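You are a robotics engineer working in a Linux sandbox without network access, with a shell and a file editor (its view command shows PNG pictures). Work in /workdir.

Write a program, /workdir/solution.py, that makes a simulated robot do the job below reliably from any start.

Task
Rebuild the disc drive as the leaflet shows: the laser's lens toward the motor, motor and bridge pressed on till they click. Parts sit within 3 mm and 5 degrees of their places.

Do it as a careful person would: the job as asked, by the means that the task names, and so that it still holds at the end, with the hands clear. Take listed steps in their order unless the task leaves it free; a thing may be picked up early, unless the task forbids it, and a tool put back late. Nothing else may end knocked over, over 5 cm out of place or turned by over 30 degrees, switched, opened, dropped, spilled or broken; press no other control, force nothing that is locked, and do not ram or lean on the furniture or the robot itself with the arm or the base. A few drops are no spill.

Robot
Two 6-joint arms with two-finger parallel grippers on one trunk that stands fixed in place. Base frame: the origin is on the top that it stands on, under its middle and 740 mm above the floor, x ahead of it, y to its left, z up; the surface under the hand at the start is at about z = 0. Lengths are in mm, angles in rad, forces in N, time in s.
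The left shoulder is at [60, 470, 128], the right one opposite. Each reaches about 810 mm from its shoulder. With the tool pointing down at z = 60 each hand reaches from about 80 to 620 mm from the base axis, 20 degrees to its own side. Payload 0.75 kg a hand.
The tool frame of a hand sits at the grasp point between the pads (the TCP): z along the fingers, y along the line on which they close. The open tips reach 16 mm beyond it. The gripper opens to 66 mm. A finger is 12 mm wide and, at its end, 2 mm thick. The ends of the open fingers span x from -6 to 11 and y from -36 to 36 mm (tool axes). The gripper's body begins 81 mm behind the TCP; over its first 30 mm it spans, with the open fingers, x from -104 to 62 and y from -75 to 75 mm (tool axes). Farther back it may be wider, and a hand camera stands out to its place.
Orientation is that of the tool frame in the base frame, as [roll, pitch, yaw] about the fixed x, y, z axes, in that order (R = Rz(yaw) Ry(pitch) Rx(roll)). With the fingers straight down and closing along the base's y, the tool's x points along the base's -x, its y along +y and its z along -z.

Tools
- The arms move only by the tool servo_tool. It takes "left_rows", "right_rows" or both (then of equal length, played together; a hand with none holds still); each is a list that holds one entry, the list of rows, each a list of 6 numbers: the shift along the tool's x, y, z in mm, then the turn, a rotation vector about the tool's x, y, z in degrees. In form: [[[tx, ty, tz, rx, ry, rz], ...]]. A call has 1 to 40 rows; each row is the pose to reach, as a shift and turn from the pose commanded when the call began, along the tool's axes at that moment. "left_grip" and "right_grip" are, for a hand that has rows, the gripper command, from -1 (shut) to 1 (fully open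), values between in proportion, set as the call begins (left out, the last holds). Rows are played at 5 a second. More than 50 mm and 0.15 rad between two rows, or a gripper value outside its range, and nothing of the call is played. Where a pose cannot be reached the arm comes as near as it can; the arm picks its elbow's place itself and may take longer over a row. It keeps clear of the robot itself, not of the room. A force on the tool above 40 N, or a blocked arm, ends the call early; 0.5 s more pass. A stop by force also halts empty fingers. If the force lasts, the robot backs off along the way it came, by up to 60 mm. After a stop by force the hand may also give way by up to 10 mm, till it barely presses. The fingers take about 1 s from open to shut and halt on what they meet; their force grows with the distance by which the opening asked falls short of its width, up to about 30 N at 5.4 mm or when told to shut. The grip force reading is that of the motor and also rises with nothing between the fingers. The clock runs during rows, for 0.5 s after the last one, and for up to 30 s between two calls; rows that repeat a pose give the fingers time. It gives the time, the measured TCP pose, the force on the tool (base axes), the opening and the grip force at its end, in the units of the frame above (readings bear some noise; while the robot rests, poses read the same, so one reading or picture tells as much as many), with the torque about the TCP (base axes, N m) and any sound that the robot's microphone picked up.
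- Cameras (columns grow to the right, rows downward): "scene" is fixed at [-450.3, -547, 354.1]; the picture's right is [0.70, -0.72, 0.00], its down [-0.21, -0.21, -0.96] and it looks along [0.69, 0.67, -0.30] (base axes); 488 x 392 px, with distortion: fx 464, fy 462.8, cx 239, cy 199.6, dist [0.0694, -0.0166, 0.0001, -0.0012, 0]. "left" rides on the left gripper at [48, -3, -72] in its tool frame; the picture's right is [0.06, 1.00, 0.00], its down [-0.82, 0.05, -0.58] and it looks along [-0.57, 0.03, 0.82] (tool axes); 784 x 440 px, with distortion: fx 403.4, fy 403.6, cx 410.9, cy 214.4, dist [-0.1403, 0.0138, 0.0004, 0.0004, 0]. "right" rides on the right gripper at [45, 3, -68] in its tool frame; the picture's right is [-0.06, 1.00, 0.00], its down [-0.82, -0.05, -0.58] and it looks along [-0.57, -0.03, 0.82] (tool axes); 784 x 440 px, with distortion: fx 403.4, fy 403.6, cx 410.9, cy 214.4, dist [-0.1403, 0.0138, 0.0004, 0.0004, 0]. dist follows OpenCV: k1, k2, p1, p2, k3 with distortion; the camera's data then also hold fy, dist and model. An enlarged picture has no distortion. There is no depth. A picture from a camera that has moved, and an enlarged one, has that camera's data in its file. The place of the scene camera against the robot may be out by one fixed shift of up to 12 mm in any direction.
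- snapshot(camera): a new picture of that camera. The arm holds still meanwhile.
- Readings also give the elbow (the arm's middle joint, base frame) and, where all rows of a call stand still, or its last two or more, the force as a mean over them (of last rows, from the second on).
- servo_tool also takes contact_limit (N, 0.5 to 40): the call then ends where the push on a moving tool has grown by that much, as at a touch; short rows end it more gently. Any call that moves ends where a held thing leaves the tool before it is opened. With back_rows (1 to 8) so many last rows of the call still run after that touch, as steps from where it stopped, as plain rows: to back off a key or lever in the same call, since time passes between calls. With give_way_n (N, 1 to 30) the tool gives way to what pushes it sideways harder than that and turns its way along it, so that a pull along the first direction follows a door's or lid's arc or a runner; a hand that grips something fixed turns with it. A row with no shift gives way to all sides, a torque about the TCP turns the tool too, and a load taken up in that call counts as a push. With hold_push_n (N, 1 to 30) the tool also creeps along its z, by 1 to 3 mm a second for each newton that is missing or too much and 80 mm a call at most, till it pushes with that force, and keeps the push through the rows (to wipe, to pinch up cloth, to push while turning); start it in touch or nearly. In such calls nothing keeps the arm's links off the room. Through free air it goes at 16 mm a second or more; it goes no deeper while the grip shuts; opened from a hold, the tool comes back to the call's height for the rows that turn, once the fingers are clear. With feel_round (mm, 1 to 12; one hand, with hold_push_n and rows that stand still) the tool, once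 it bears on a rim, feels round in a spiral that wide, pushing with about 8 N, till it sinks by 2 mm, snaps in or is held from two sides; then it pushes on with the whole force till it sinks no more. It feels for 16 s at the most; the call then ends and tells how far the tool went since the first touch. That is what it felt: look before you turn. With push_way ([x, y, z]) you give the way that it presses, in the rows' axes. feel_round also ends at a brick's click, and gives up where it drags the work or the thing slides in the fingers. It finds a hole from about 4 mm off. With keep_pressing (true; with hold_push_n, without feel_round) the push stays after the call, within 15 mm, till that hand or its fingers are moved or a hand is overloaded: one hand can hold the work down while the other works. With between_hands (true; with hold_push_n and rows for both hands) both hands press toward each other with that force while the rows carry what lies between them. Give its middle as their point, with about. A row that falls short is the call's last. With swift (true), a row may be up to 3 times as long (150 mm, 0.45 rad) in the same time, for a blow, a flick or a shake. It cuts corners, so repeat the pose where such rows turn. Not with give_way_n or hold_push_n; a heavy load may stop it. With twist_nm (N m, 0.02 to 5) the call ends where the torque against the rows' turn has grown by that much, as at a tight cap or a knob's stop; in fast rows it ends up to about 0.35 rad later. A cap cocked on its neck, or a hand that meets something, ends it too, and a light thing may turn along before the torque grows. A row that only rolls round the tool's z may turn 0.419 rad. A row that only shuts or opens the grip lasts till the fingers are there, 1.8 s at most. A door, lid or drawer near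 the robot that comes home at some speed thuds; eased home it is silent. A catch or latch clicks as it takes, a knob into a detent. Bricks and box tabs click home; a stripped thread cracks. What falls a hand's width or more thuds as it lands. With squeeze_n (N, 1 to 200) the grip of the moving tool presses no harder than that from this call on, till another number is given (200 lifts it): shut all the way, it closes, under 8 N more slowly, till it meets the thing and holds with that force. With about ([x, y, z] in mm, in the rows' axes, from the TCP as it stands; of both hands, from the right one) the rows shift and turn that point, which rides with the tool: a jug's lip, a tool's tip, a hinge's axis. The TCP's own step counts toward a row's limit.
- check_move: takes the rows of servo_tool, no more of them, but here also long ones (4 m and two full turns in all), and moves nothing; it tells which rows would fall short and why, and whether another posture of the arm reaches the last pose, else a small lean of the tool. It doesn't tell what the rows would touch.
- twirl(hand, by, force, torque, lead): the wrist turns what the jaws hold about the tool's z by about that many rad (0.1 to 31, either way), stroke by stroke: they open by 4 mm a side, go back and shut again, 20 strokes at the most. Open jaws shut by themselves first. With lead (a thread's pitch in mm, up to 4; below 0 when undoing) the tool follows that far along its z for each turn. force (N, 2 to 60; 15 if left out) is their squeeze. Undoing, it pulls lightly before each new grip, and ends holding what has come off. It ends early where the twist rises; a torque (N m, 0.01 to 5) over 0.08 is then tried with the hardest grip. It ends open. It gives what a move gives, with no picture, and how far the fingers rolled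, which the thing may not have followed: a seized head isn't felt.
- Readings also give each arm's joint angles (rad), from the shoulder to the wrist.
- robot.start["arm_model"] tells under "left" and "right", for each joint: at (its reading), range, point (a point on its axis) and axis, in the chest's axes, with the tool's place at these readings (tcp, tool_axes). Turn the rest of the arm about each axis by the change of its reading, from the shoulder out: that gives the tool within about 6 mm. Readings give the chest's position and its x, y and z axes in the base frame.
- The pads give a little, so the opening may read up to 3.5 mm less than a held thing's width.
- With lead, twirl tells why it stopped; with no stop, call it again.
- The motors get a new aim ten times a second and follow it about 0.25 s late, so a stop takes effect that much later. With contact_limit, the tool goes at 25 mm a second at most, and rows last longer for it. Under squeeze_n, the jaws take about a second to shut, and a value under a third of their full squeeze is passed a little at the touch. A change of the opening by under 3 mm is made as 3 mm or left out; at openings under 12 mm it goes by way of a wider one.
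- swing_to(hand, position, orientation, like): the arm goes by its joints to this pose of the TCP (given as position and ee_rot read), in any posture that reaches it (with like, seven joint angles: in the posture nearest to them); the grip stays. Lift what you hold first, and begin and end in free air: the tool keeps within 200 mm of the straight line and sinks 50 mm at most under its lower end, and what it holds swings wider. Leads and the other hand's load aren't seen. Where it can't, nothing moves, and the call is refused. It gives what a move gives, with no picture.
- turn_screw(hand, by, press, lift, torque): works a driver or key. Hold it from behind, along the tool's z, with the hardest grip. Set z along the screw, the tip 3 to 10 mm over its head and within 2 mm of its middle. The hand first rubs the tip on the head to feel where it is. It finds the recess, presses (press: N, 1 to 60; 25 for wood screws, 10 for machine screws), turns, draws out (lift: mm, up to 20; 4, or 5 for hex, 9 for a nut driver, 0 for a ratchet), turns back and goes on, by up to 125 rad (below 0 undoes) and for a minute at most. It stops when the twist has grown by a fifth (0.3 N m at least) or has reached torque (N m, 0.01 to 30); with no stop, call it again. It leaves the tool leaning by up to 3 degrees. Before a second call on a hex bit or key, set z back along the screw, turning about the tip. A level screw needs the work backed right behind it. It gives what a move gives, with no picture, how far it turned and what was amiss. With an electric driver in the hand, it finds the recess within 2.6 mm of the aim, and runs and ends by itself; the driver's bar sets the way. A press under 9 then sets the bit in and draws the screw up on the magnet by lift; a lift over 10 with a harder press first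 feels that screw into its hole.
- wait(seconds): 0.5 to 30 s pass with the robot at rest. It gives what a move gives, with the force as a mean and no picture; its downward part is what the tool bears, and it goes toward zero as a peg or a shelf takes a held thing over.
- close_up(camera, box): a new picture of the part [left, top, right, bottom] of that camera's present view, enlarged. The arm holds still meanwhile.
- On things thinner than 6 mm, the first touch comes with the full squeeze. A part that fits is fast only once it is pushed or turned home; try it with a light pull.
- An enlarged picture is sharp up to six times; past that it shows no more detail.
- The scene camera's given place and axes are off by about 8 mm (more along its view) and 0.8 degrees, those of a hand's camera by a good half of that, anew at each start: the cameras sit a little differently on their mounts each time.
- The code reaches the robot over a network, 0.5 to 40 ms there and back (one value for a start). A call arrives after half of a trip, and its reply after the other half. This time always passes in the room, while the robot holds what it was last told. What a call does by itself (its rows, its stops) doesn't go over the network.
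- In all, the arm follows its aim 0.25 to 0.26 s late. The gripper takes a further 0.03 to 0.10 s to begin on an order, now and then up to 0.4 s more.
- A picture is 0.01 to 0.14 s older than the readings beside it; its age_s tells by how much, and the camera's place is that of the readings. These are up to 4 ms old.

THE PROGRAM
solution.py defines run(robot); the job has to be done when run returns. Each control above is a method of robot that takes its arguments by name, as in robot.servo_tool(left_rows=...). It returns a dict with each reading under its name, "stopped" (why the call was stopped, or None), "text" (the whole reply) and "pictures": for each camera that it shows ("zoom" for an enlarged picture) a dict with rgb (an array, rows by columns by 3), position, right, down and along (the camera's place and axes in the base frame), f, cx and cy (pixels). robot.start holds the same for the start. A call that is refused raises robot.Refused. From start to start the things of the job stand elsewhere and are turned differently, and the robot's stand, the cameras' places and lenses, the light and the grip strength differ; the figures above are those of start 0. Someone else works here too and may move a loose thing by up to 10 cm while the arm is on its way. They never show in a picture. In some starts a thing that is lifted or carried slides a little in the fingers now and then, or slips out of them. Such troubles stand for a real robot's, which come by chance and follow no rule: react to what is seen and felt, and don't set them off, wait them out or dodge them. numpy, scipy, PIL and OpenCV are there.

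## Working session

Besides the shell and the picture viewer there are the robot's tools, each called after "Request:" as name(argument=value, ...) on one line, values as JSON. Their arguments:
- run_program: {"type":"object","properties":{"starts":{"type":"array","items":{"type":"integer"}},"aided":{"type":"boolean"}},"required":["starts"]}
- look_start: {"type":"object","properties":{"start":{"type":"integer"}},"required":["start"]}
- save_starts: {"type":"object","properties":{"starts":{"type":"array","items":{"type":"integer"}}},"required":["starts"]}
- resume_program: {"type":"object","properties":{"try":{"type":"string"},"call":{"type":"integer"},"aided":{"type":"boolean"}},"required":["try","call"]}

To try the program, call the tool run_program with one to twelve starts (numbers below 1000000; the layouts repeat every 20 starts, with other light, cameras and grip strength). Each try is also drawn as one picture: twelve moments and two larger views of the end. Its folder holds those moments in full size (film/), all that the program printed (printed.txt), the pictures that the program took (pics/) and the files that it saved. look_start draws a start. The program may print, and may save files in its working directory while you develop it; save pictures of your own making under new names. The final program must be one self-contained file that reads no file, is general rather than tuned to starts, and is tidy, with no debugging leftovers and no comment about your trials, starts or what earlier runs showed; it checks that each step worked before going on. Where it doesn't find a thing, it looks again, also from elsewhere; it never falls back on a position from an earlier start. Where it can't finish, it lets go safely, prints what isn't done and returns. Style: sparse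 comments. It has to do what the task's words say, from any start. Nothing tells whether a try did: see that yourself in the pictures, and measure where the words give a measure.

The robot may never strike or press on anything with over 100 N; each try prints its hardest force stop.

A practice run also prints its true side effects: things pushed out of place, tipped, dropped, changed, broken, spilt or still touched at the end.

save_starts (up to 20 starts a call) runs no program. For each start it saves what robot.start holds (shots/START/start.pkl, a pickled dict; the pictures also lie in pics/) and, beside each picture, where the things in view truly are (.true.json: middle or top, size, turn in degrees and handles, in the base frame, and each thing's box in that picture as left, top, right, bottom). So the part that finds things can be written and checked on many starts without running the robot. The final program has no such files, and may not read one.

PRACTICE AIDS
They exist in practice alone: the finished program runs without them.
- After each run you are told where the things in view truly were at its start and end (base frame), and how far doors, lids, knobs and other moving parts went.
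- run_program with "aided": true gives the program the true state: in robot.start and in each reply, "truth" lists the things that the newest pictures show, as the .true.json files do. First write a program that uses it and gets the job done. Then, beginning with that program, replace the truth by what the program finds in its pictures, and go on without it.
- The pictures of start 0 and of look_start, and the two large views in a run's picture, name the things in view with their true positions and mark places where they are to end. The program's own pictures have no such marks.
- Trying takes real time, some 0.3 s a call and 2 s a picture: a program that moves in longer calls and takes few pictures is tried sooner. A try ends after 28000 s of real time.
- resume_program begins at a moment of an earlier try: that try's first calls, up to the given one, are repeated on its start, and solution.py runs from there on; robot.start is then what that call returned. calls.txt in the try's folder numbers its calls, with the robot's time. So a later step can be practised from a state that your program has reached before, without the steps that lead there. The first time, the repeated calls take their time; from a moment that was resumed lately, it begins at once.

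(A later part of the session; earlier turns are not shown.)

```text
350 in hand bridge score 0.83 m 0.84 n 508 change [-0.  0.  0. -0.  0.  0.] open 39.2 True
350 line up [-0.5 -0.6 13.4] turn 0.2
352 bench left 3.2 0.77 352 [ 0.3  0.  -0. ]
352 in hand bridge score 0.83 m 0.84 n 507 change [ 0.1  0.  -0.  -0.1  0.1  0. ] open 39.2 True
352 lowered to -1.5 [-0.8 -0.4  1.1] turn 0.3 force [-0.3 -1.2 11.3] None
353 press 7 -0.4 [-1.6  2.6 11.4] None
354 press 11 -0.5 [-0.4  1.8 15.3] None
355 press 15 -0.5 [-1.1  1.2 19.8] None
356 press 19 -0.7 [-0.1 -1.4 22.7] None
357 heard snap
357 press 23 -1.7 [ 1.1 -5.1 29.2] None
361 bench left 3.0 0.76 717 [ 0.9 -0.3 -0.4]
361 verify bridge [-20.4  -0.2  49.5] yaw -0.1 tilt 0.1 q 0.53 (e 0.78 m 0.80 c 0.46) off [-0.4 -0.2 -0.5]
361 ===== disc clamp t 564.9
361 plan left cost 2.0 seat tool [-75. 165.  38.] [ 0. -0. -1.] [-0.48  0.88 -0.  ]
365 bench left 3.1 0.5 676 [-0.4  1.  -0.7]
365 inspect disc clamp [-75.6 166.8   7.5] yaw 2.7 tilt 0.6 q 0.63 (e 0.79 m 0.79 c 0.64) moved [ 0.7 -0.8 -1. ]
365 plan left cost 0.7 seat tool [-74. 164.  37.] [ 0.01  0.01 -1.  ] [-0.54  0.84  0.  ]
368 take miss [ 0.2  0.2 -1.1] None [-0.3 -1.2  3.4]
369 gripped 16.3 32.8
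375 bench left 3.1 0.6 514 [-0.8 -0.1  0.6]
375 in hand disc clamp score 0.79 m 0.81 n 166 change [-0.6 -0.1 -1.7  0.4 -1.   0.1] open 16.3 True
375 base 0.64 655 [-0.3  0.9  0.4 -0.3 -0.9 -0. ]
375 line up [-0.4  1.4 17.7] turn 0.5
379 bench left 3.1 0.59 515 [-0.9 -0.9 -0.3]
379 in hand disc clamp score 0.79 m 0.82 n 166 change [-0.   0.  -0.  -0.1 -0.1 -0.1] open 16.3 True
379 base 0.64 643 [-0.6  0.3 -0.1 -0.3 -1.1  0. ]
379 line up [ 0.5 -0.2 12. ] turn 1.0
381 bench left 3.2 0.6 467 [ 0.2 -0.5  0.1]
381 in hand disc clamp score 0.85 m 0.86 n 168 change [-0.1  0.   0.1  0.1 -0.2  0.1] open 16.1 True
381 lowered to -1.5 [ 0.4 -0.3  0.4] turn 1.2 force [-0.4  0.5  7.9] None
384 bench left 2.9 0.6 631 [-0.8 -0.  -0.6]
384 verify disc clamp [-19.6  21.9  46.2] yaw -0.8 tilt 0.3 q 0.77 (e 0.85 m 0.85 c 0.82) off [ 0.4 -0.1 -2.8]
the drive is rebuilt
calls 387 pics 103 real 1572 cpu 149 began 75325

start 106: the program ran to its end; ended at 690 s after 451 calls; force stops 0; side effects: none; picture: runs/015_start106/film.png
truly, at the start (base frame, mm): rubber damper middle [155.0, -293.0, 14.0], turned -3.0 degrees; rubber damper middle [351.0, -257.0, 14.0], turned 64.0 degrees; rubber damper middle [114.0, -202.0, 14.0], turned -77.0 degrees; rubber damper middle [80.0, -351.0, 6.0], turned 3.0 degrees; laser deck middle [175.0, 258.0, 22.0], turned -90.0 degrees; laser block middle [159.0, -253.0, 16.0], turned -118.0 degrees; large gear middle [333.0, 61.0, 17.0], turned 85.0 degrees; small gear middle [257.0, -296.0, 17.0], turned 3.0 degrees; disc clamp middle [214.0, 157.0, 19.0], turned -175.0 degrees; spindle motor middle [126.0, 174.0, 18.0], turned 37.0 degrees; clamp bridge middle [310.0, 248.0, 22.0], turned -90.0 degrees; drive chassis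 middle [225.0, 28.0, 34.0], turned -90.0 degrees; drive leaflet middle [491.0, 41.0, 133.0], turned -90.0 degrees; drive board middle [225.0, 28.0, 8.0], turned -90.0 degrees
truly, at the end (base frame, mm): rubber damper middle [177.0, 30.0, 17.0], turned 66.0 degrees; rubber damper middle [177.0, 70.0, 17.0], turned 112.0 degrees; laser deck middle [226.0, 50.0, 28.0], turned -90.0 degrees; laser block middle [251.0, 50.0, 34.0], turned -90.0 degrees; large gear middle [180.0, -18.0, 20.0], turned 67.0 degrees; small gear middle [210.0, -18.0, 20.0], turned 24.0 degrees; disc clamp middle [206.0, 50.0, 59.0], turned -132.0 degrees; spindle motor middle [206.0, 50.0, 37.0], turned 31.0 degrees; clamp bridge middle [206.0, 28.0, 56.0], turned -90.0 degrees; yellow cloth middle [299.0, -464.0, 26.0], its own corners [[300.0, -482.0, 1.0], [291.0, -358.0, 1.0], [277.0, -543.0, 15.0], [320.0, -577.0, 1.0]], 20% lying open; red power plug middle [240.0, -650.0, 7.0], turned -90.0 degrees; drive leaflet middle [491.0, 41.0, 133.0], turned -90.0 degrees; drive chassis middle [226.0, 28.0, 34.0], turned -90.0 degrees; drive board middle [225.0, 28.0, 8.0], turned -90.0 degrees
-0. ] open 39.2 True
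410 line up [ 7.  -3.7 16.1] turn 0.5
414 bench left 3.2 0.78 464 [0.3 0.  0. ]
414 in hand bridge score 0.81 m 0.82 n 502 change [ 0. -0. -0.  0. -0.  0.] open 39.2 True
414 line up [ 1.2 -0.1 13.6] turn 0.3
416 bench left 3.2 0.81 404 [-0.3  0.3 -0.1]
416 in hand bridge score 0.81 m 0.82 n 502 change [-0.   0.   0.  -0.1 -0.  -0. ] open 39.2 True
416 line up [ 0.7 -0.4 11.5] turn 0.5
418 bench left 3.1 0.77 341 [ 0.4 -0.1  0.2]
418 in hand bridge score 0.84 m 0.85 n 502 change [0.  0.  0.  0.1 0.2 0. ] open 39.2 True
418 lowered to -1.5 [-0.6 -0.8  0.9] turn 0.2 force [-1.4  0.6  8.5] None
419 press 7 0.1 [-3.   5.1 10.6] None
420 press 11 -0.1 [-0.4 -0.2 14.5] None
421 heard snap
421 press 15 -1.1 [-0.9 -0.1 19.7] None
425 bench left 3.0 0.78 700 [ 1.2 -0.2 -0.7]
425 verify bridge [-20.3  -0.2  49.5] yaw -0.2 tilt 0.5 q 0.54 (e 0.82 m 0.83 c 0.44) off [-0.3 -0.2 -0.5]
425 ===== disc clamp t 653.5
425 plan left cost 2.2 seat tool [ -9. 127.  37.] [ 0.01  0.   -1.  ] [-0.54  0.84 -0.  ]
429 bench left 2.8 0.63 1106 [-0.9  0.1  0.8]
429 inspect disc clamp [-11.2 128.8   7.5] yaw 0.8 tilt 0.2 q 0.70 (e 0.81 m 0.82 c 0.75) moved [-1.  -1.1  0.4]
429 plan left cost 0.3 seat tool [-10. 126.  37.] [ 0.  0. -1.] [-0.51  0.86  0.  ]
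432 take miss [ 0.3 -0.2  0.1] None [ 1. -1.  3.]
433 gripped 16.3 30.7
438 shaken 0.6 0.64
438 bench left 3.2 0.6 408 [-1.1 -0.5  0.6]
438 in hand disc clamp score 0.77 m 0.80 n 175 change [ 0.8  0.  -1.4  0.2 -0.2  0.1] open 16.3 True
438 base 0.64 695 [-0.6  0.7  0.6 -0.  -0.7  0. ]
438 line up [ 0.5  1.2 21.3] turn 0.5
442 bench left 3.2 0.65 420 [-0.4 -1.9 -0.2]
442 in hand disc clamp score 0.78 m 0.81 n 175 change [-0.   0.  -0.  -0.  -0.1  0. ] open 16.3 True
442 base 0.64 642 [-0.7  0.  -0.  -0.1 -1.2 -0.1]
442 line up [ 0.5 -1.7 11. ] turn 1.2
444 bench left 3.3 0.66 430 [-0.4 -1.  -0.5]
444 in hand disc clamp score 0.80 m 0.83 n 175 change [-0.  0.  0. -0.  0. -0.] open 16.3 True
444 base 0.39 640 [-0.2 -0.7 -0.3  0.3 -0.5  0.6]
444 line up [-0.4 -0.7 10.2] turn 1.5
446 bench left 3.4 0.63 422 [ 0.1  0.5 -0. ]
446 in hand disc clamp score 0.83 m 0.84 n 175 change [-0.   0.   0.1 -0.   0.1 -0. ] open 16.3 True
446 lowered to -1.5 [ 0.1 -1.   0.2] turn 1.3 force [ 0.1 -2.2  8.6] None
449 bench left 3.1 0.66 525 [-0.8 -1.9 -0.3]
449 verify disc clamp [-19.5  20.3  46.1] yaw -1.8 tilt 1.1 q 0.75 (e 0.83 m 0.83 c 0.81) off [ 0.5 -1.7 -2.9]
the drive is rebuilt
calls 452 pics 120 real 1749 cpu 156 began 75289

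start 127: the program ran to its end; ended at 611 s after 377 calls; force stops 0; side effects: none; picture: runs/015_start127/film.png
truly, at the start (base frame, mm): rubber damper middle [370.0, -240.0, 14.0], turned -180.0 degrees; rubber damper middle [160.0, -295.0, 14.0], turned 17.0 degrees; rubber damper middle [103.0, -204.0, 14.0], turned 163.0 degrees; rubber damper middle [115.0, -301.0, 14.0], turned -161.0 degrees; laser deck middle [175.0, 258.0, 22.0], turned -90.0 degrees; laser block middle [69.0, -131.0, 14.0], turned -141.0 degrees; large gear middle [329.0, -154.0, 17.0], turned 144.0 degrees; small gear middle [336.0, -245.0, 17.0], turned 110.0 degrees; disc clamp middle [373.0, 309.0, 19.0], turned -94.0 degrees; spindle motor middle [299.0, -320.0, 15.0], turned 156.0 degrees; clamp bridge middle [310.0, 248.0, 22.0], turned -90.0 degrees; drive leaflet middle [496.0, -43.0, 133.0], turned -91.0 degrees; drive chassis middle [225.0, 28.0, 34.0], turned -90.0 degrees; drive board middle [225.0, 28.0, 8.0], turned -90.0 degrees; yellow cloth middle [299.0, -463.0, 26.0], its own corners [[300.0, -481.0, 1.0], [291.0, -358.0, 1.0], [277.0, -543.0, 15.0], [320.0, -577.0, 1.0]], 20% lying open
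truly, at the end (base frame, mm): rubber damper middle [177.0, 69.0, 17.0], turned -155.0 degrees; rubber damper middle [273.0, 30.0, 17.0], turned 19.0 degrees; rubber damper middle [177.0, 29.0, 17.0], turned -115.0 degrees; laser deck middle [225.0, 49.0, 28.0], turned -90.0 degrees; laser block middle [251.0, 50.0, 34.0], turned -90.0 degrees; large gear middle [179.0, -19.0, 20.0], turned 125.0 degrees; disc clamp middle [206.0, 50.0, 59.0], turned -75.0 degrees; clamp bridge middle [205.0, 27.0, 56.0], turned -90.0 degrees; yellow cloth middle [298.0, -463.0, 25.0], its own corners [[300.0, -481.0, 1.0], [291.0, -358.0, 1.0], [275.0, -543.0, 15.0], [320.0, -577.0, 1.0]], 20% lying open; red power plug middle [240.0, -650.0, 7.0], turned -90.0 degrees; drive board middle [225.0, 28.0, 8.0], turned -90.0 degrees; drive chassis middle [225.0, 28.0, 34.0], turned -90.0 degrees; drive leaflet middle [496.0, -43.0, 133.0], turned -91.0 degrees
 turn 0.3 force [-0.9  3.9 19.1] None
338 bench left 3.4 0.7 316 [-0.3 -0.5 -0.4]
338 in hand bridge score 0.76 m 0.78 n 481 change [-0.  0.  0.  0.  0. -0.] open 39.1 True
338 line up [ 1.2 -1.8 17.4] turn 0.7
341 bench left 3.4 0.72 300 [0.  0.3 0.1]
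341 in hand bridge score 0.78 m 0.80 n 481 change [-0.  0.  0.  0. -0. -0.] open 39.1 True
341 line up [-0.4 -0.3 12.6] turn 0.2
343 bench left 3.3 0.74 288 [0.3 0.  0.1]
343 in hand bridge score 0.77 m 0.77 n 481 change [ 0.1  0.  -0.  -0.1  0.1  0. ] open 39.1 True
343 lowered to -1.5 [-0.7 -0.4  1.1] turn 0.2 force [-0.8 -1.6 11.3] None
344 press 7 -0.1 [-1.3  3.9 11.3] None
345 press 11 -0.2 [-0.9 -0.9 15.7] None
346 press 15 -0.4 [ 0.2 -2.1 18.6] None
347 heard snap
347 press 19 -1.4 [-1.   1.6 20.5] None
351 bench left 3.1 0.7 536 [-0.2  0.  -0. ]
351 verify bridge [-20.7   0.   50.5] yaw -0.1 tilt 1.5 q 0.48 (e 0.71 m 0.72 c 0.46) off [-0.7  0.   0.5]
351 ===== disc clamp t 574.2
351 plan left cost 2.0 seat tool [155. 284.  36.] [ 0.01  0.01 -1.  ] [-0.87  0.49 -0.01]
355 bench left 5.8 0.64 138 [ 0.4  2.2 -0.5]
355 inspect disc clamp [148.8 284.2   8.5] yaw -4.5 tilt 0.3 q 0.70 (e 0.81 m 0.82 c 0.76) moved [-3.6 -1.3  1.7]
355 plan left cost 0.7 seat tool [151. 282.  38.] [ 0.  0. -1.] [-0.82  0.57 -0.  ]
358 take miss [ 0.1  0.7 -0.8] None [ 1.  -0.4  2.8]
359 gripped 16.4 32.3
365 bench left 3.2 0.54 413 [-1.1 -0.3 -0.2]
365 in hand disc clamp score 0.67 m 0.71 n 172 change [ 0.3 -0.2 -1.   0.7  0.8 -0. ] open 16.4 True
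365 base 0.56 629 [-0.   0.5 -0.7 -0.7  0.5 -0.1]
365 line up [ 0.5  0.7 20.9] turn 0.7
367 bench left 3.2 0.59 389 [ 0.  -0.1 -0.1]
367 in hand disc clamp score 0.67 m 0.72 n 171 change [-0.1 -0.   0.   0.1 -0.3 -0. ] open 16.4 True
367 base 0.56 620 [ 0.2  1.  -0.8 -1.2 -0.3 -0.2]
367 line up [-0.1 -1.  11.2] turn 0.6
370 bench left 3.2 0.58 388 [-0.1 -0.7  0.1]
370 in hand disc clamp score 0.68 m 0.72 n 171 change [ 0.1  0.  -0.1 -0.   0.1  0. ] open 16.4 True
370 base 0.57 615 [ 0.   0.4 -0.9 -0.9 -0.2 -0.2]
370 line up [ 0.7  0.2 11.7] turn 0.6
372 bench left 3.2 0.6 379 [0.  0.  0.1]
372 in hand disc clamp score 0.76 m 0.77 n 171 change [-0.   0.1 -0.  -0.2 -0.2 -0.2] open 16.4 True
372 lowered to -1.5 [ 0.  -0.2  0.7] turn 0.3 force [ 0.3 -0.9  8.7] None
375 bench left 3.0 0.61 501 [-0.5 -1.2 -0.7]
375 verify disc clamp [-19.2  21.1  46.5] yaw -1.6 tilt 0.7 q 0.69 (e 0.78 m 0.78 c 0.78) off [ 0.8 -0.9 -2.5]
the drive is rebuilt
calls 378 pics 90 real 1531 cpu 152 began 75289

start 108: the program ran to its end; ended at 1032 s after 716 calls; force stops 0; side effects: none; picture: runs/015_start108/film.png
truly, at the start (base frame, mm): rubber damper middle [312.0, -309.0, 14.0], turned -80.0 degrees; rubber damper middle [69.0, -216.0, 6.0], turned 66.0 degrees; rubber damper middle [248.0, -274.0, 14.0], turned 85.0 degrees; laser deck middle [275.0, 258.0, 22.0], turned -90.0 degrees; laser block middle [427.0, -293.0, 16.0], turned -23.0 degrees; large gear middle [430.0, -179.0, 17.0], turned -166.0 degrees; small gear middle [323.0, -243.0, 17.0], turned -144.0 degrees; disc clamp middle [302.0, 332.0, 19.0], turned 54.0 degrees; spindle motor middle [366.0, -255.0, 18.0], turned 1.0 degrees; clamp bridge middle [410.0, 248.0, 22.0], turned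 -90.0 degrees; drive chassis middle [325.0, 28.0, 34.0], turned -90.0 degrees; drive board middle [325.0, 28.0, 8.0], turned -90.0 degrees; drive leaflet middle [592.0, 28.0, 133.0], turned -90.0 degrees; yellow cloth middle [399.0, -464.0, 26.0], its own corners [[400.0, -482.0, 1.0], [391.0, -358.0, 1.0], [377.0, -543.0, 15.0], [420.0, -577.0, 1.0]], 20% lying open
truly, at the end (base frame, mm): rubber damper middle [374.0, 30.0, 17.0], turned -84.0 degrees; rubber damper middle [277.0, 30.0, 17.0], turned 71.0 degrees; rubber damper middle [277.0, 70.0, 17.0], turned 94.0 degrees; laser deck middle [326.0, 51.0, 28.0], turned -90.0 degrees; laser block middle [351.0, 52.0, 34.0], turned -90.0 degrees; large gear middle [280.0, -17.0, 20.0], turned 173.0 degrees; disc clamp middle [306.0, 51.0, 59.0], turned 69.0 degrees; clamp bridge middle [306.0, 28.0, 56.0], turned -90.0 degrees; yellow cloth middle [399.0, -464.0, 26.0], its own corners [[400.0, -482.0, 1.0], [391.0, -358.0, 1.0], [377.0, -543.0, 15.0], [420.0, -577.0, 1.0]], 20% lying open; red power plug middle [340.0, -650.0, 7.0], turned -90.0 degrees; drive chassis middle [326.0, 28.0, 34.0], turned -90.0 degrees; drive board middle [325.0, 28.0, 8.0], turned -90.0 degrees; drive leaflet middle [592.0, 28.0, 133.0], turned -90.0 degrees
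9.2 True
673 line up [ 1.1 -1.3 11.6] turn 0.5
675 bench left 3.3 0.75 351 [-0.1 -0.  -0. ]
675 in hand bridge score 0.76 m 0.78 n 509 change [-0. -0.  0. -0. -0. -0.] open 39.2 True
675 line up [ 1.7  0.3 12.9] turn 0.1
678 bench left 3.3 0.75 349 [0.  0.1 0.3]
678 in hand bridge score 0.77 m 0.78 n 509 change [-0.  0.  0. -0. -0.  0.] open 39.2 True
678 line up [ 0.9  0.1 12. ] turn 0.3
680 bench left 3.3 0.78 342 [-0.4 -0.2  0.1]
680 in hand bridge score 0.77 m 0.78 n 508 change [ 0.1  0.  -0.   0.   0.1  0. ] open 39.2 True
680 lowered to -1.5 [ 0.3 -0.8  1. ] turn 0.4 force [-1.9  1.6  7.1] None
681 press 7 -0.3 [-5.3  8.4 11.2] None
682 press 11 -0.4 [ 1.2 -1.6 15.6] None
683 heard snap
683 press 15 -1.0 [-1.   0.6 19.7] None
687 bench left 3.0 0.68 544 [-0.5  0.5 -0.2]
687 verify bridge [-20.5  -0.1  49.5] yaw -0.0 tilt 0.2 q 0.54 (e 0.79 m 0.81 c 0.47) off [-0.5 -0.1 -0.5]
687 ===== disc clamp t 993.2
687 plan left cost 1.9 seat tool [-20. 303.  37.] [ 0.  0. -1.] [-0.89  0.46 -0.  ]
691 bench left 3.4 0.43 447 [-1.2  0.1 -0.2]
691 inspect disc clamp [-22.4 304.    7.4] yaw -0.1 tilt 0.2 q 0.74 (e 0.84 m 0.85 c 0.78) moved [-0.5 -0.8  0.3]
691 plan left cost 0.2 seat tool [-20. 303.  37.] [ 0. -0. -1.] [-0.87  0.5  -0.  ]
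694 take miss [-0.3 -1.2  0.3] None [-0.3 -0.9  3.3]
695 gripped 16.6 32.6
701 shaken 0.51 0.63
701 bench left 2.9 0.63 466 [-2.3 -4.3  0.1]
701 recalibrating
701 in hand disc clamp score 0.78 m 0.81 n 174 change [-0.3  0.1 -0.9  0.2 -0.3 -0. ] open 16.6 True
701 base 0.63 707 [-0.9 -1.2 -0.4  0.6 -1.   0.1]
701 line up [-1.1  0.1 26.7] turn 1.5
705 bench left 4.8 0.65 424 [ 0.1  0.2 -0. ]
705 in hand disc clamp score 0.77 m 0.80 n 174 change [ 0. -0. -0.  0. -0. -0.] open 16.6 True
705 base 0.37 645 [-0.2 -0.9 -0.4  0.3 -0.4  0.6]
705 line up [ 0.2 -1.8 13. ] turn 1.5
709 bench left 4.0 0.63 467 [0.2 0.4 0. ]
709 in hand disc clamp score 0.79 m 0.83 n 174 change [-0.   0.   0.  -0.  -0.1 -0. ] open 16.6 True
709 base 0.38 635 [-0.1 -0.8 -0.3  0.4 -0.3  0.7]
709 line up [-0.8  0.2 12.5] turn 1.7
711 bench left 3.8 0.65 428 [0.4 0.7 0. ]
711 in hand disc clamp score 0.80 m 0.82 n 173 change [-0.   0.   0.1 -0.   0.1 -0. ] open 16.6 True
711 lowered to -1.5 [ 0.1 -0.3  0.4] turn 1.4 force [ 1.  -1.   8.3] None
714 bench left 3.5 0.66 517 [-1.  -1.7 -0.2]
714 verify disc clamp [-19.8  21.   46.4] yaw -1.3 tilt 1.3 q 0.79 (e 0.87 m 0.88 c 0.82) off [ 0.2 -1.  -2.6]
the drive is rebuilt
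calls 717 pics 164 real 2387 cpu 159 began 75305

start 109: the program ran to its end; ended at 596 s after 379 calls; force stops 0; side effects: none; picture: runs/015_start109/film.png
truly, at the start (base frame, mm): rubber damper middle [198.0, -214.0, 14.0], turned -11.0 degrees; rubber damper middle [356.0, -303.0, 14.0], turned 21.0 degrees; rubber damper middle [218.0, -247.0, 14.0], turned -91.0 degrees; rubber damper middle [200.0, -379.0, 6.0], turned 174.0 degrees; laser deck middle [275.0, 208.0, 22.0], turned -90.0 degrees; laser block middle [432.0, -300.0, 16.0], turned 162.0 degrees; large gear middle [439.0, 64.0, 17.0], turned -9.0 degrees; small gear middle [333.0, -339.0, 17.0], turned 109.0 degrees; disc clamp middle [472.0, 231.0, 19.0], turned 161.0 degrees; spindle motor middle [262.0, -146.0, 18.0], turned 145.0 degrees; clamp bridge middle [410.0, 198.0, 22.0], turned -90.0 degrees; drive chassis middle [325.0, -22.0, 34.0], turned -90.0 degrees; drive board middle [325.0, -22.0, 8.0], turned -90.0 degrees; drive leaflet middle [592.0, -22.0, 133.0], turned -90.0 degrees
truly, at the end (base frame, mm): rubber damper middle [277.0, 20.0, 17.0], turned -112.0 degrees; rubber damper middle [277.0, -20.0, 17.0], turned 147.0 degrees; laser deck middle [325.0, 0.0, 28.0], turned -90.0 degrees; laser block middle [351.0, 0.0, 34.0], turned -90.0 degrees; large gear middle [280.0, -68.0, 20.0], turned -32.0 degrees; small gear middle [310.0, -67.0, 20.0], turned 139.0 degrees; disc clamp middle [305.0, 0.0, 59.0], turned 145.0 degrees; spindle motor middle [305.0, 0.0, 37.0], turned 156.0 degrees; clamp bridge middle [305.0, -22.0, 56.0], turned -90.0 degrees; yellow cloth middle [399.0, -513.0, 26.0], its own corners [[400.0, -531.0, 1.0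], [391.0, -408.0, 1.0], [377.0, -593.0, 15.0], [420.0, -627.0, 1.0]], 20% lying open; red power plug middle [340.0, -700.0, 7.0], turned -90.0 degrees; drive chassis middle [325.0, -22.0, 34.0], turned -90.0 degrees; drive board middle [325.0, -22.0, 8.0], turned -90.0 degrees
19.  34.] [ 0.  0. -1.] [-0.  1.  0.]
327 take miss [-0.2  0.1 -0.9] None [-0.6  0.   2. ]
328 gripped 39.1 32.9
334 bench left 3.3 0.75 365 [-1.2  0.2  0.4]
334 in hand bridge score 0.77 m 0.79 n 509 change [-0.6  0.   0.2 -0.3  0.1 -0. ] open 39.1 True
334 line up [-2.3  0.8 21.2] turn 0.6
338 bench left 3.4 0.75 350 [-0.1  0.2  0. ]
338 in hand bridge score 0.79 m 0.81 n 509 change [-0.   0.   0.  -0.1 -0.  -0. ] open 39.1 True
338 line up [-1.6 -0.6 13.6] turn 0.2
342 bench left 3.3 0.75 356 [ 0.3  0.  -0.1]
342 in hand bridge score 0.78 m 0.80 n 509 change [ 0.  0. -0. -0.  0.  0.] open 39.1 True
342 line up [-0.6  0.6 13.7] turn 0.2
344 bench left 3.3 0.75 332 [-0.2 -0.2  0.2]
344 in hand bridge score 0.80 m 0.82 n 510 change [0.  0.  0.  0.1 0.  0. ] open 39.1 True
344 lowered to -1.5 [-0.4 -0.3  1.1] turn 0.3 force [ 1.7 -3.3  8.8] None
345 press 7 -0.2 [ 2.7 -4.4 15.4] None
346 heard snap
346 press 11 -1.2 [ 2.4 -5.9 17.2] None
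350 bench left 3.1 0.77 687 [-0.1  0.1  0.2]
350 verify bridge [-20.9   0.1  50.2] yaw 0.1 tilt 0.3 q 0.57 (e 0.83 m 0.83 c 0.47) off [-0.9  0.1  0.2]
350 ===== disc clamp t 552.9
350 plan left cost 2.6 seat tool [154. 257.  35.] [ 0.01  0.   -1.  ] [-0.89 -0.46 -0.01]
357 bench left 4.9 0.81 126 [ 0.   0.6 -1.6]
357 inspect disc clamp [147.  254.6   6.5] yaw 2.9 tilt 0.0 q 0.74 (e 0.83 m 0.84 c 0.80) moved [-4.6 -1.   1.1]
357 plan left cost 1.3 seat tool [149. 256.  36.] [ 0. -0. -1.] [-0.84 -0.54 -0.  ]
360 take miss [-1.  -1.3  0.3] None [1.  0.3 2.9]
361 take miss [-0.8 -0.2 -1.7] None [-3.2  2.1  1.2]
362 gripped 16.3 32.8
368 bench left 3.1 0.69 766 [-0.8 -0.5 -0.6]
368 in hand disc clamp score 0.78 m 0.81 n 163 change [ 0.6  0.1 -1.7 -0.3  0.1 -0. ] open 16.4 True
368 base 0.65 631 [-0.3 -0.1 -0.3  0.2 -0.6  0.1]
368 line up [-3.1  0.7 20.2] turn 0.7
372 bench left 3.2 0.66 705 [-0.3  0.2 -0.1]
372 in hand disc clamp score 0.80 m 0.82 n 163 change [-0.  -0.  -0.1  0.  -0.2 -0.1] open 16.4 True
372 base 0.64 611 [-0.3 -0.  -0.4  0.1 -0.6  0. ]
372 line up [-0.4 -0.2 11.4] turn 0.7
374 bench left 3.2 0.66 587 [ 0.2 -0.1  0.1]
374 in hand disc clamp score 0.86 m 0.86 n 163 change [-0.1  0.   0.2 -0.   0.   0. ] open 16.4 True
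374 lowered to -1.5 [ 0.1  0.8 -0.3] turn 0.6 force [-0.3 -0.7  6.1] None
377 bench left 3.0 0.74 909 [-1.  -0.2 -0.2]
377 verify disc clamp [-19.8  22.5  46. ] yaw 0.5 tilt 0.1 q 0.76 (e 0.85 m 0.85 c 0.81) off [ 0.2  0.5 -3. ]
the drive is rebuilt
calls 380 pics 85 real 1382 cpu 113 began 75326

start 111: the program ran to its end; ended at 534 s after 336 calls; force stops 0; side effects: none; picture: runs/015_start111/film.png
truly, at the start (base frame, mm): rubber damper middle [303.0, -231.0, 14.0], turned -56.0 degrees; rubber damper middle [176.0, -134.0, 14.0], turned 116.0 degrees; rubber damper middle [-4.0, -182.0, 6.0], turned -51.0 degrees; rubber damper middle [27.0, -257.0, 6.0], turned -98.0 degrees; laser deck middle [175.0, 258.0, 22.0], turned -90.0 degrees; laser block middle [369.0, -200.0, 16.0], turned -105.0 degrees; large gear middle [284.0, -170.0, 17.0], turned -148.0 degrees; small gear middle [172.0, -210.0, 17.0], turned -153.0 degrees; disc clamp middle [206.0, 199.0, 19.0], turned -103.0 degrees; spindle motor middle [220.0, -206.0, 18.0], turned 135.0 degrees; clamp bridge middle [310.0, 248.0, 22.0], turned -90.0 degrees; drive leaflet middle [492.0, 28.0, 133.0], turned -90.0 degrees; drive chassis middle [225.0, 28.0, 34.0], turned -90.0 degrees; drive board middle [225.0, 28.0, 8.0], turned -90.0 degrees; yellow cloth middle [299.0, -463.0, 26.0], its own corners [[300.0, -481.0, 1.0], [291.0, -358.0, 1.0], [277.0, -543.0, 15.0], [320.0, -577.0, 1.0]], 20% lying open
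truly, at the end (base frame, mm): rubber damper middle [177.0, 71.0, 17.0], turned -64.0 degrees; rubber damper middle [177.0, 30.0, 17.0], turned -25.0 degrees; rubber damper middle [273.0, 31.0, 17.0], turned -100.0 degrees; laser deck middle [226.0, 50.0, 28.0], turned -90.0 degrees; laser block middle [251.0, 51.0, 34.0], turned -90.0 degrees; large gear middle [179.0, -17.0, 20.0], turned -173.0 degrees; small gear middle [210.0, -17.0, 20.0], turned -151.0 degrees; disc clamp middle [206.0, 51.0, 59.0], turned -47.0 degrees; spindle motor middle [206.0, 50.0, 37.0], turned 149.0 degrees; clamp bridge middle [205.0, 28.0, 56.0], turned -90.0 degrees; yellow cloth middle [299.0, -463.0, 26.0], its own corners [[300.0, -481.0, 1.0], [291.0, -358.0, 1.0], [277.0, -543.0, 15.0], [320.0, -577.0, 1.0]], 20% lying open; red power plug middle [240.0, -650.0, 7.0], turned -90.0 degrees; drive leaflet middle [492.0, 28.0, 133.0], turned -90.0 degrees; drive chassis middle [225.0, 28.0, 34.0], turned -90.0 degrees; drive board middle [225.0, 28.0, 8.0], turned -90.0 degrees
0.83 n 506 change [-0.   0.   0.1 -0.  -0.   0. ] open 39.1 True
298 line up [ 1.3  0.9 12.4] turn 0.1
300 bench left 3.3 0.73 323 [ 0.1 -0.  -0.2]
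300 in hand bridge score 0.82 m 0.83 n 506 change [ 0.  -0.  -0.  -0.1  0.  -0. ] open 39.1 True
300 line up [ 1.3  0.6 12.6] turn 0.2
303 bench left 3.3 0.74 318 [-0.1 -0.  -0.1]
303 in hand bridge score 0.83 m 0.84 n 506 change [-0.  -0.  -0.   0.1  0.  -0. ] open 39.1 True
303 line up [ 0.   0.4 12. ] turn 0.2
305 bench left 3.3 0.74 331 [ 0.9 -0.7  0.2]
305 in hand bridge score 0.83 m 0.85 n 506 change [0.  0.  0.1 0.1 0.  0. ] open 39.1 True
305 lowered to -1.5 [-0.2 -0.6  1.1] turn 0.5 force [-1.  -0.6  7.1] None
306 press 7 -0.6 [-0.4 -0.4  9.5] None
307 heard snap
307 press 11 -1.6 [ 0.1 -3.4 14.2] None
311 bench left 3.0 0.74 553 [-0.9  0.4 -0. ]
311 verify bridge [-21.1   0.2  50.3] yaw 0.1 tilt 0.3 q 0.60 (e 0.88 m 0.87 c 0.48) off [-1.1  0.2  0.3]
311 ===== disc clamp t 499.0
311 plan left cost 2.1 seat tool [-18. 169.  37.] [ 0.    0.01 -1.  ] [-0.38  0.92  0.01]
315 bench left 2.9 0.71 862 [-1.1 -0.  -0.4]
315 inspect disc clamp [-19.7 170.9   7.6] yaw 3.4 tilt 0.8 q 0.65 (e 0.80 m 0.81 c 0.66) moved [-0.9 -0.7 -0.1]
315 plan left cost 0.8 seat tool [-19. 168.  37.] [ 0.01  0.01 -1.  ] [-0.32  0.95  0.  ]
318 take miss [ 0.2 -0.2  0.9] None [ 0.5 -1.2  2.7]
319 gripped 16.3 32.9
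324 bench left 3.1 0.65 417 [-0.4 -0.1 -0.8]
324 in hand disc clamp score 0.77 m 0.80 n 166 change [-0.3  0.1 -2.1  0.3 -0.4  0. ] open 16.3 True
324 base 0.64 645 [-0.3  0.3 -0.4 -0.4 -0.9 -0.1]
324 line up [-0.8  0.4 21.2] turn 0.4
327 bench left 3.1 0.65 378 [ 0.1 -0.  -0. ]
327 in hand disc clamp score 0.81 m 0.84 n 166 change [-0.   0.   0.  -0.1 -0.  -0.1] open 16.3 True
327 base 0.65 635 [-0.2  0.4 -0.5 -0.6 -1.  -0.3]
327 line up [ 0.4 -1.1 10.8] turn 0.5
329 bench left 3.1 0.65 390 [ 0.3 -0.1  0. ]
329 in hand disc clamp score 0.80 m 0.83 n 166 change [-0.  0. -0. -0. -0. -0.] open 16.3 True
329 base 0.66 632 [-0.1  0.4 -0.5 -0.6 -1.  -0.3]
329 line up [ 0.1 -0.1 11.7] turn 0.6
331 bench left 3.1 0.67 359 [-0.   0.1  0.2]
331 in hand disc clamp score 0.84 m 0.85 n 165 change [-0.1  0.   0.1 -0.  -0.   0.3] open 16.3 True
331 lowered to -1.5 [ 1.   0.  -0.8] turn 0.7 force [-1.  -1.4  6.7] None
334 bench left 2.9 0.61 468 [-0.6 -0.3 -0.9]
334 verify disc clamp [-18.9  21.9  45.1] yaw 1.4 tilt 0.2 q 0.77 (e 0.85 m 0.85 c 0.81) off [ 1.1 -0.1 -3.9]
the drive is rebuilt
calls 337 pics 83 real 1343 cpu 126 began 75289

start 112: the program ran to its end; ended at 643 s after 392 calls; force stops 0; side effects: none; picture: runs/015_start112/film.png
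truly, at the start (base frame, mm): rubber damper middle [324.0, -247.0, 14.0], turned 176.0 degrees; rubber damper middle [304.0, -375.0, 7.0], turned 0.0 degrees; rubber damper middle [128.0, -260.0, 14.0], turned 125.0 degrees; rubber damper middle [157.0, -308.0, 14.0], turned 8.0 degrees; laser deck middle [225.0, 208.0, 22.0], turned -90.0 degrees; laser block middle [343.0, -285.0, 16.0], turned -14.0 degrees; large gear middle [383.0, -153.0, 17.0], turned 89.0 degrees; small gear middle [270.0, -289.0, 17.0], turned 152.0 degrees; disc clamp middle [261.0, 287.0, 19.0], turned -176.0 degrees; spindle motor middle [394.0, -257.0, 18.0], turned 25.0 degrees; clamp bridge middle [360.0, 198.0, 22.0], turned -90.0 degrees; drive chassis middle [275.0, -22.0, 34.0], turned -90.0 degrees; drive board middle [275.0, -22.0, 8.0], turned -90.0 degrees; drive leaflet middle [542.0, -22.0, 133.0], turned -90.0 degrees
truly, at the end (base frame, mm): rubber damper middle [227.0, -21.0, 17.0], turned 36.0 degrees; rubber damper middle [227.0, 19.0, 17.0], turned 82.0 degrees; laser deck middle [274.0, -1.0, 28.0], turned -90.0 degrees; laser block middle [299.0, 0.0, 34.0], turned -90.0 degrees; large gear middle [229.0, -68.0, 20.0], turned 96.0 degrees; small gear middle [260.0, -68.0, 20.0], turned 164.0 degrees; disc clamp middle [255.0, 0.0, 59.0], turned -146.0 degrees; spindle motor middle [254.0, -1.0, 37.0], turned 57.0 degrees; clamp bridge middle [255.0, -22.0, 56.0], turned -90.0 degrees; yellow cloth middle [347.0, -512.0, 24.0], its own corners [[350.0, -531.0, 1.0], [341.0, -408.0, 1.0], [296.0, -590.0, 3.0], [370.0, -627.0, 1.0]], 21% lying open; red power plug middle [290.0, -700.0, 7.0], turned -90.0 degrees; drive board middle [275.0, -22.0, 8.0], turned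 -90.0 degrees; drive chassis middle [275.0, -22.0, 34.0], turned -90.0 degrees; drive leaflet middle [542.0, -22.0, 133.0], turned -90.0 degrees
]
344 gripped 39.0 34.0
350 bench left 4.1 0.72 326 [-1.  -0.   0.6]
350 in hand bridge score 0.74 m 0.75 n 486 change [-0.1  0.1 -0.3 -0.6 -0.  -0. ] open 39.0 True
350 line up [-3.6 -0.8 22.9] turn 0.8
354 bench left 3.8 0.71 311 [-0.3  0.3  0.1]
354 in hand bridge score 0.77 m 0.79 n 488 change [ 0.  0.  0. -0. -0.  0.] open 39.0 True
354 line up [ 0.2  0.5 12. ] turn 0.1
356 bench left 3.6 0.78 290 [ 1.7 -0.5 -0. ]
356 in hand bridge score 0.78 m 0.80 n 487 change [ 0.   0.   0.  -0.1 -0.   0. ] open 39.0 True
356 lowered to -1.5 [ 0.2 -0.7  1.2] turn 0.3 force [-0.5 -1.6  6. ] None
357 press 7 -0.3 [-0.6  4.2  9.2] None
358 press 11 -0.4 [-2.4  6.1 12.9] None
359 press 15 -0.6 [-2.1  5.4 15.9] None
360 heard snap
360 press 19 -1.3 [-1.9  5.2 20.1] None
364 bench left 3.3 0.74 560 [0.6 0.1 0.1]
364 verify bridge [-20.2  -0.1  50. ] yaw -0.0 tilt 1.3 q 0.54 (e 0.79 m 0.79 c 0.46) off [-0.2 -0.1 -0. ]
364 ===== disc clamp t 603.0
364 plan left cost 2.0 seat tool [-13. 314.  36.] [ 0.    0.01 -1.  ] [-0.78  0.63  0.  ]
368 bench left 3.6 0.51 433 [ 1.5 -0.7  0.2]
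368 inspect disc clamp [-13.6 307.2   8.6] yaw -0.3 tilt 0.3 q 0.69 (e 0.79 m 0.81 c 0.76) moved [ 1.8 -9.1  2. ]
368 plan left cost 0.9 seat tool [-12. 305.  38.] [-0. -0. -1.] [-0.7   0.71  0.  ]
371 take miss [-0.9  0.5  0.2] None [-0.5  1.   1.5]
372 gripped 16.3 33.2
378 bench left 3.1 0.63 396 [-0.9 -0.5  0.5]
378 in hand disc clamp score 0.69 m 0.73 n 165 change [-0.7  0.1 -1.9 -0.  -0.5 -0. ] open 16.3 True
378 base 0.63 633 [-0.5  0.4  0.1 -0.2 -0.9  0.2]
378 line up [-1.4 -0.3 21. ] turn 0.5
381 bench left 3.1 0.65 366 [-0.1 -0.6  0.1]
381 in hand disc clamp score 0.72 m 0.76 n 164 change [-0.1  0.  -0.  -0.  -0.2 -0. ] open 16.3 True
381 base 0.61 622 [-0.5  0.4  0.1 -0.2 -1.   0.2]
381 line up [-0.1 -1.  12.3] turn 0.7
385 bench left 3.1 0.66 395 [ 0.  -0.4 -0.2]
385 in hand disc clamp score 0.73 m 0.76 n 164 change [ 0.  -0.  -0.1 -0.   0.  -0. ] open 16.3 True
385 base 0.62 621 [-0.5  0.3  0.  -0.2 -1.1  0.2]
385 line up [-0.7 -0.5 11.6] turn 0.6
387 bench left 3.2 0.67 344 [-0.1  0.   0.2]
387 in hand disc clamp score 0.78 m 0.79 n 166 change [-0.   0.1  0.  -0.3  0.1 -0.1] open 16.3 True
387 lowered to -1.5 [-0.5 -0.4  0.4] turn 0.8 force [-0.4 -0.4  9.9] None
390 bench left 2.9 0.65 445 [-0.3 -0.8 -0.2]
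390 verify disc clamp [-20.   21.6  46.3] yaw 0.5 tilt 0.8 q 0.77 (e 0.86 m 0.86 c 0.81) off [ 0.  -0.4 -2.7]
the drive is rebuilt
calls 393 pics 91 real 1566 cpu 146 began 75306

start 113: the program ran to its end; ended at 1282 s after 890 calls; force stops 0; side effects: none; picture: runs/015_start113/film.png
truly, at the start (base frame, mm): rubber damper middle [251.0, -202.0, 14.0], turned -74.0 degrees; rubber damper middle [133.0, -168.0, 14.0], turned -68.0 degrees; rubber damper middle [169.0, -234.0, 14.0], turned 12.0 degrees; rubber damper middle [150.0, -322.0, 14.0], turned 146.0 degrees; laser deck middle [225.0, 208.0, 22.0], turned -90.0 degrees; laser block middle [224.0, -352.0, 16.0], turned -72.0 degrees; large gear middle [410.0, -110.0, 17.0], turned 167.0 degrees; small gear middle [321.0, -318.0, 17.0], turned 76.0 degrees; disc clamp middle [174.0, 148.0, 19.0], turned -71.0 degrees; spindle motor middle [443.0, -285.0, 13.0], turned -85.0 degrees; clamp bridge middle [360.0, 198.0, 22.0], turned -90.0 degrees; drive chassis middle [275.0, -22.0, 34.0], turned -90.0 degrees; drive board middle [275.0, -22.0, 8.0], turned -90.0 degrees; drive leaflet middle [549.0, -32.0, 133.0], turned -91.0 degrees; yellow cloth middle [349.0, -513.0, 26.0], its own corners [[350.0, -531.0, 1.0], [341.0, -408.0, 1.0], [327.0, -593.0, 15.0], [370.0, -627.0, 1.0]], 20% lying open
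truly, at the end (base frame, mm): rubber damper middle [228.0, 19.0, 17.0], turned -67.0 degrees; rubber damper middle [227.0, -21.0, 17.0], turned -12.0 degrees; laser deck middle [277.0, -1.0, 28.0], turned -90.0 degrees; laser block middle [302.0, -1.0, 34.0], turned -90.0 degrees; large gear middle [230.0, -68.0, 20.0], turned 119.0 degrees; disc clamp middle [256.0, 0.0, 59.0], turned -14.0 degrees; clamp bridge middle [256.0, -23.0, 56.0], turned -90.0 degrees; yellow cloth middle [349.0, -513.0, 26.0], its own corners [[350.0, -531.0, 1.0], [341.0, -408.0, 1.0], [327.0, -593.0, 15.0], [370.0, -627.0, 1.0]], 20% lying open; red power plug middle [290.0, -700.0, 7.0], turned -90.0 degrees; drive board middle [275.0, -22.0, 8.0], turned -90.0 degrees; drive chassis middle [276.0, -23.0, 34.0], turned -90.0 degrees; drive leaflet middle [549.0, -32.0, 133.0], turned -91.0 degrees
 11.3] turn 0.2
847 bench left 3.1 0.73 347 [-0.  -0.5 -0.3]
847 in hand bridge score 0.83 m 0.84 n 509 change [-0.  0. -0. -0.  0. -0.] open 39.3 True
847 line up [ 1.5 -0.4 12.1] turn 0.2
851 bench left 3.1 0.74 346 [0.1 0.3 0.2]
851 in hand bridge score 0.84 m 0.86 n 509 change [ 0. -0. -0.  0.  0.  0.] open 39.3 True
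851 line up [ 0.2 -0.9 10.1] turn 0.2
853 bench left 3.2 0.71 330 [ 0.3 -0.8  0.1]
853 in hand bridge score 0.83 m 0.84 n 510 change [ 0.   0.  -0.   0.  -0.2  0. ] open 39.3 True
853 lowered to -1.5 [-1.  -0.8  2. ] turn 0.3 force [-0.4 -1.   5.4] None
854 press 7 -0.5 [-4.4  8.5  5.9] None
855 press 11 -0.7 [ 0.2 -1.1 12.4] None
856 press 15 -0.8 [ 1.3 -3.8 15.9] None
857 heard snap
857 press 19 -1.8 [ 0.4 -6.9 20.4] None
861 bench left 2.9 0.68 536 [-1.1  0.6 -0.1]
861 verify bridge [-21.3  -0.2  49.7] yaw -0.2 tilt 0.4 q 0.59 (e 0.82 m 0.83 c 0.52) off [-1.3 -0.2 -0.3]
861 ===== disc clamp t 1239.7
861 plan left cost 2.1 seat tool [-102.  168.   38.] [-0. -0. -1.] [-0.33  0.94 -0.  ]
865 bench left 3.1 0.54 1041 [ 0.9 -0.2 -1.7]
865 inspect disc clamp [-101.7  170.3    7.5] yaw -43.0 tilt 0.5 q 0.60 (e 0.78 m 0.78 c 0.59) moved [ 1.1 -0.3 -0.6]
865 plan left cost 0.5 seat tool [-101.  168.   37.] [ 0.01  0.   -1.  ] [-0.29  0.96 -0.  ]
868 take miss [ 0.3  0.7 -0.7] None [ 0.8 -1.2  2.1]
869 gripped 16.5 29.9
875 bench left 3.2 0.59 517 [-1.2  0.3 -0.3]
875 in hand disc clamp score 0.77 m 0.80 n 174 change [ 0.4 -0.  -0.9  0.3 -0.6  0. ] open 16.5 True
875 base 0.66 635 [-0.5  0.2 -0.2 -0.4 -1.3 -0.2]
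875 line up [-2.6 -0.8 19.9] turn 0.6
879 bench left 3.2 0.59 514 [ 0.1 -0.4 -0. ]
879 in hand disc clamp score 0.79 m 0.82 n 174 change [ 0.   0.  -0.1 -0.  -0.  -0. ] open 16.5 True
879 base 0.66 639 [-0.5  0.2 -0.3 -0.4 -1.2 -0.2]
879 line up [-0.8 -1.6 11.3] turn 0.4
883 bench left 3.1 0.61 508 [ 0.   0.2 -0. ]
883 in hand disc clamp score 0.80 m 0.83 n 174 change [-0.   0.  -0.  -0.  -0.1  0. ] open 16.5 True
883 base 0.65 634 [-0.5  0.1 -0.3 -0.3 -1.2 -0.1]
883 line up [-0.3  0.9 12.1] turn 0.6
885 bench left 3.2 0.61 495 [ 0.1 -0.2  0.4]
885 in hand disc clamp score 0.85 m 0.85 n 174 change [-0.1 -0.   0.2  0.1  0.1  0.1] open 16.5 True
885 lowered to -1.5 [-0.2  0.2  0. ] turn 0.7 force [ 0.1 -4.1  6.7] None
888 bench left 2.9 0.64 562 [-1.1 -1.6  0.1]
888 verify disc clamp [-19.9  21.8  46. ] yaw -0.3 tilt 1.3 q 0.77 (e 0.85 m 0.85 c 0.82) off [ 0.1 -0.2 -3. ]
the drive is rebuilt
calls 891 pics 246 real 3335 cpu 230 began 75306

start 114: the program ran to its end; ended at 576 s after 357 calls; force stops 0; side effects: none; picture: runs/015_start114/film.png
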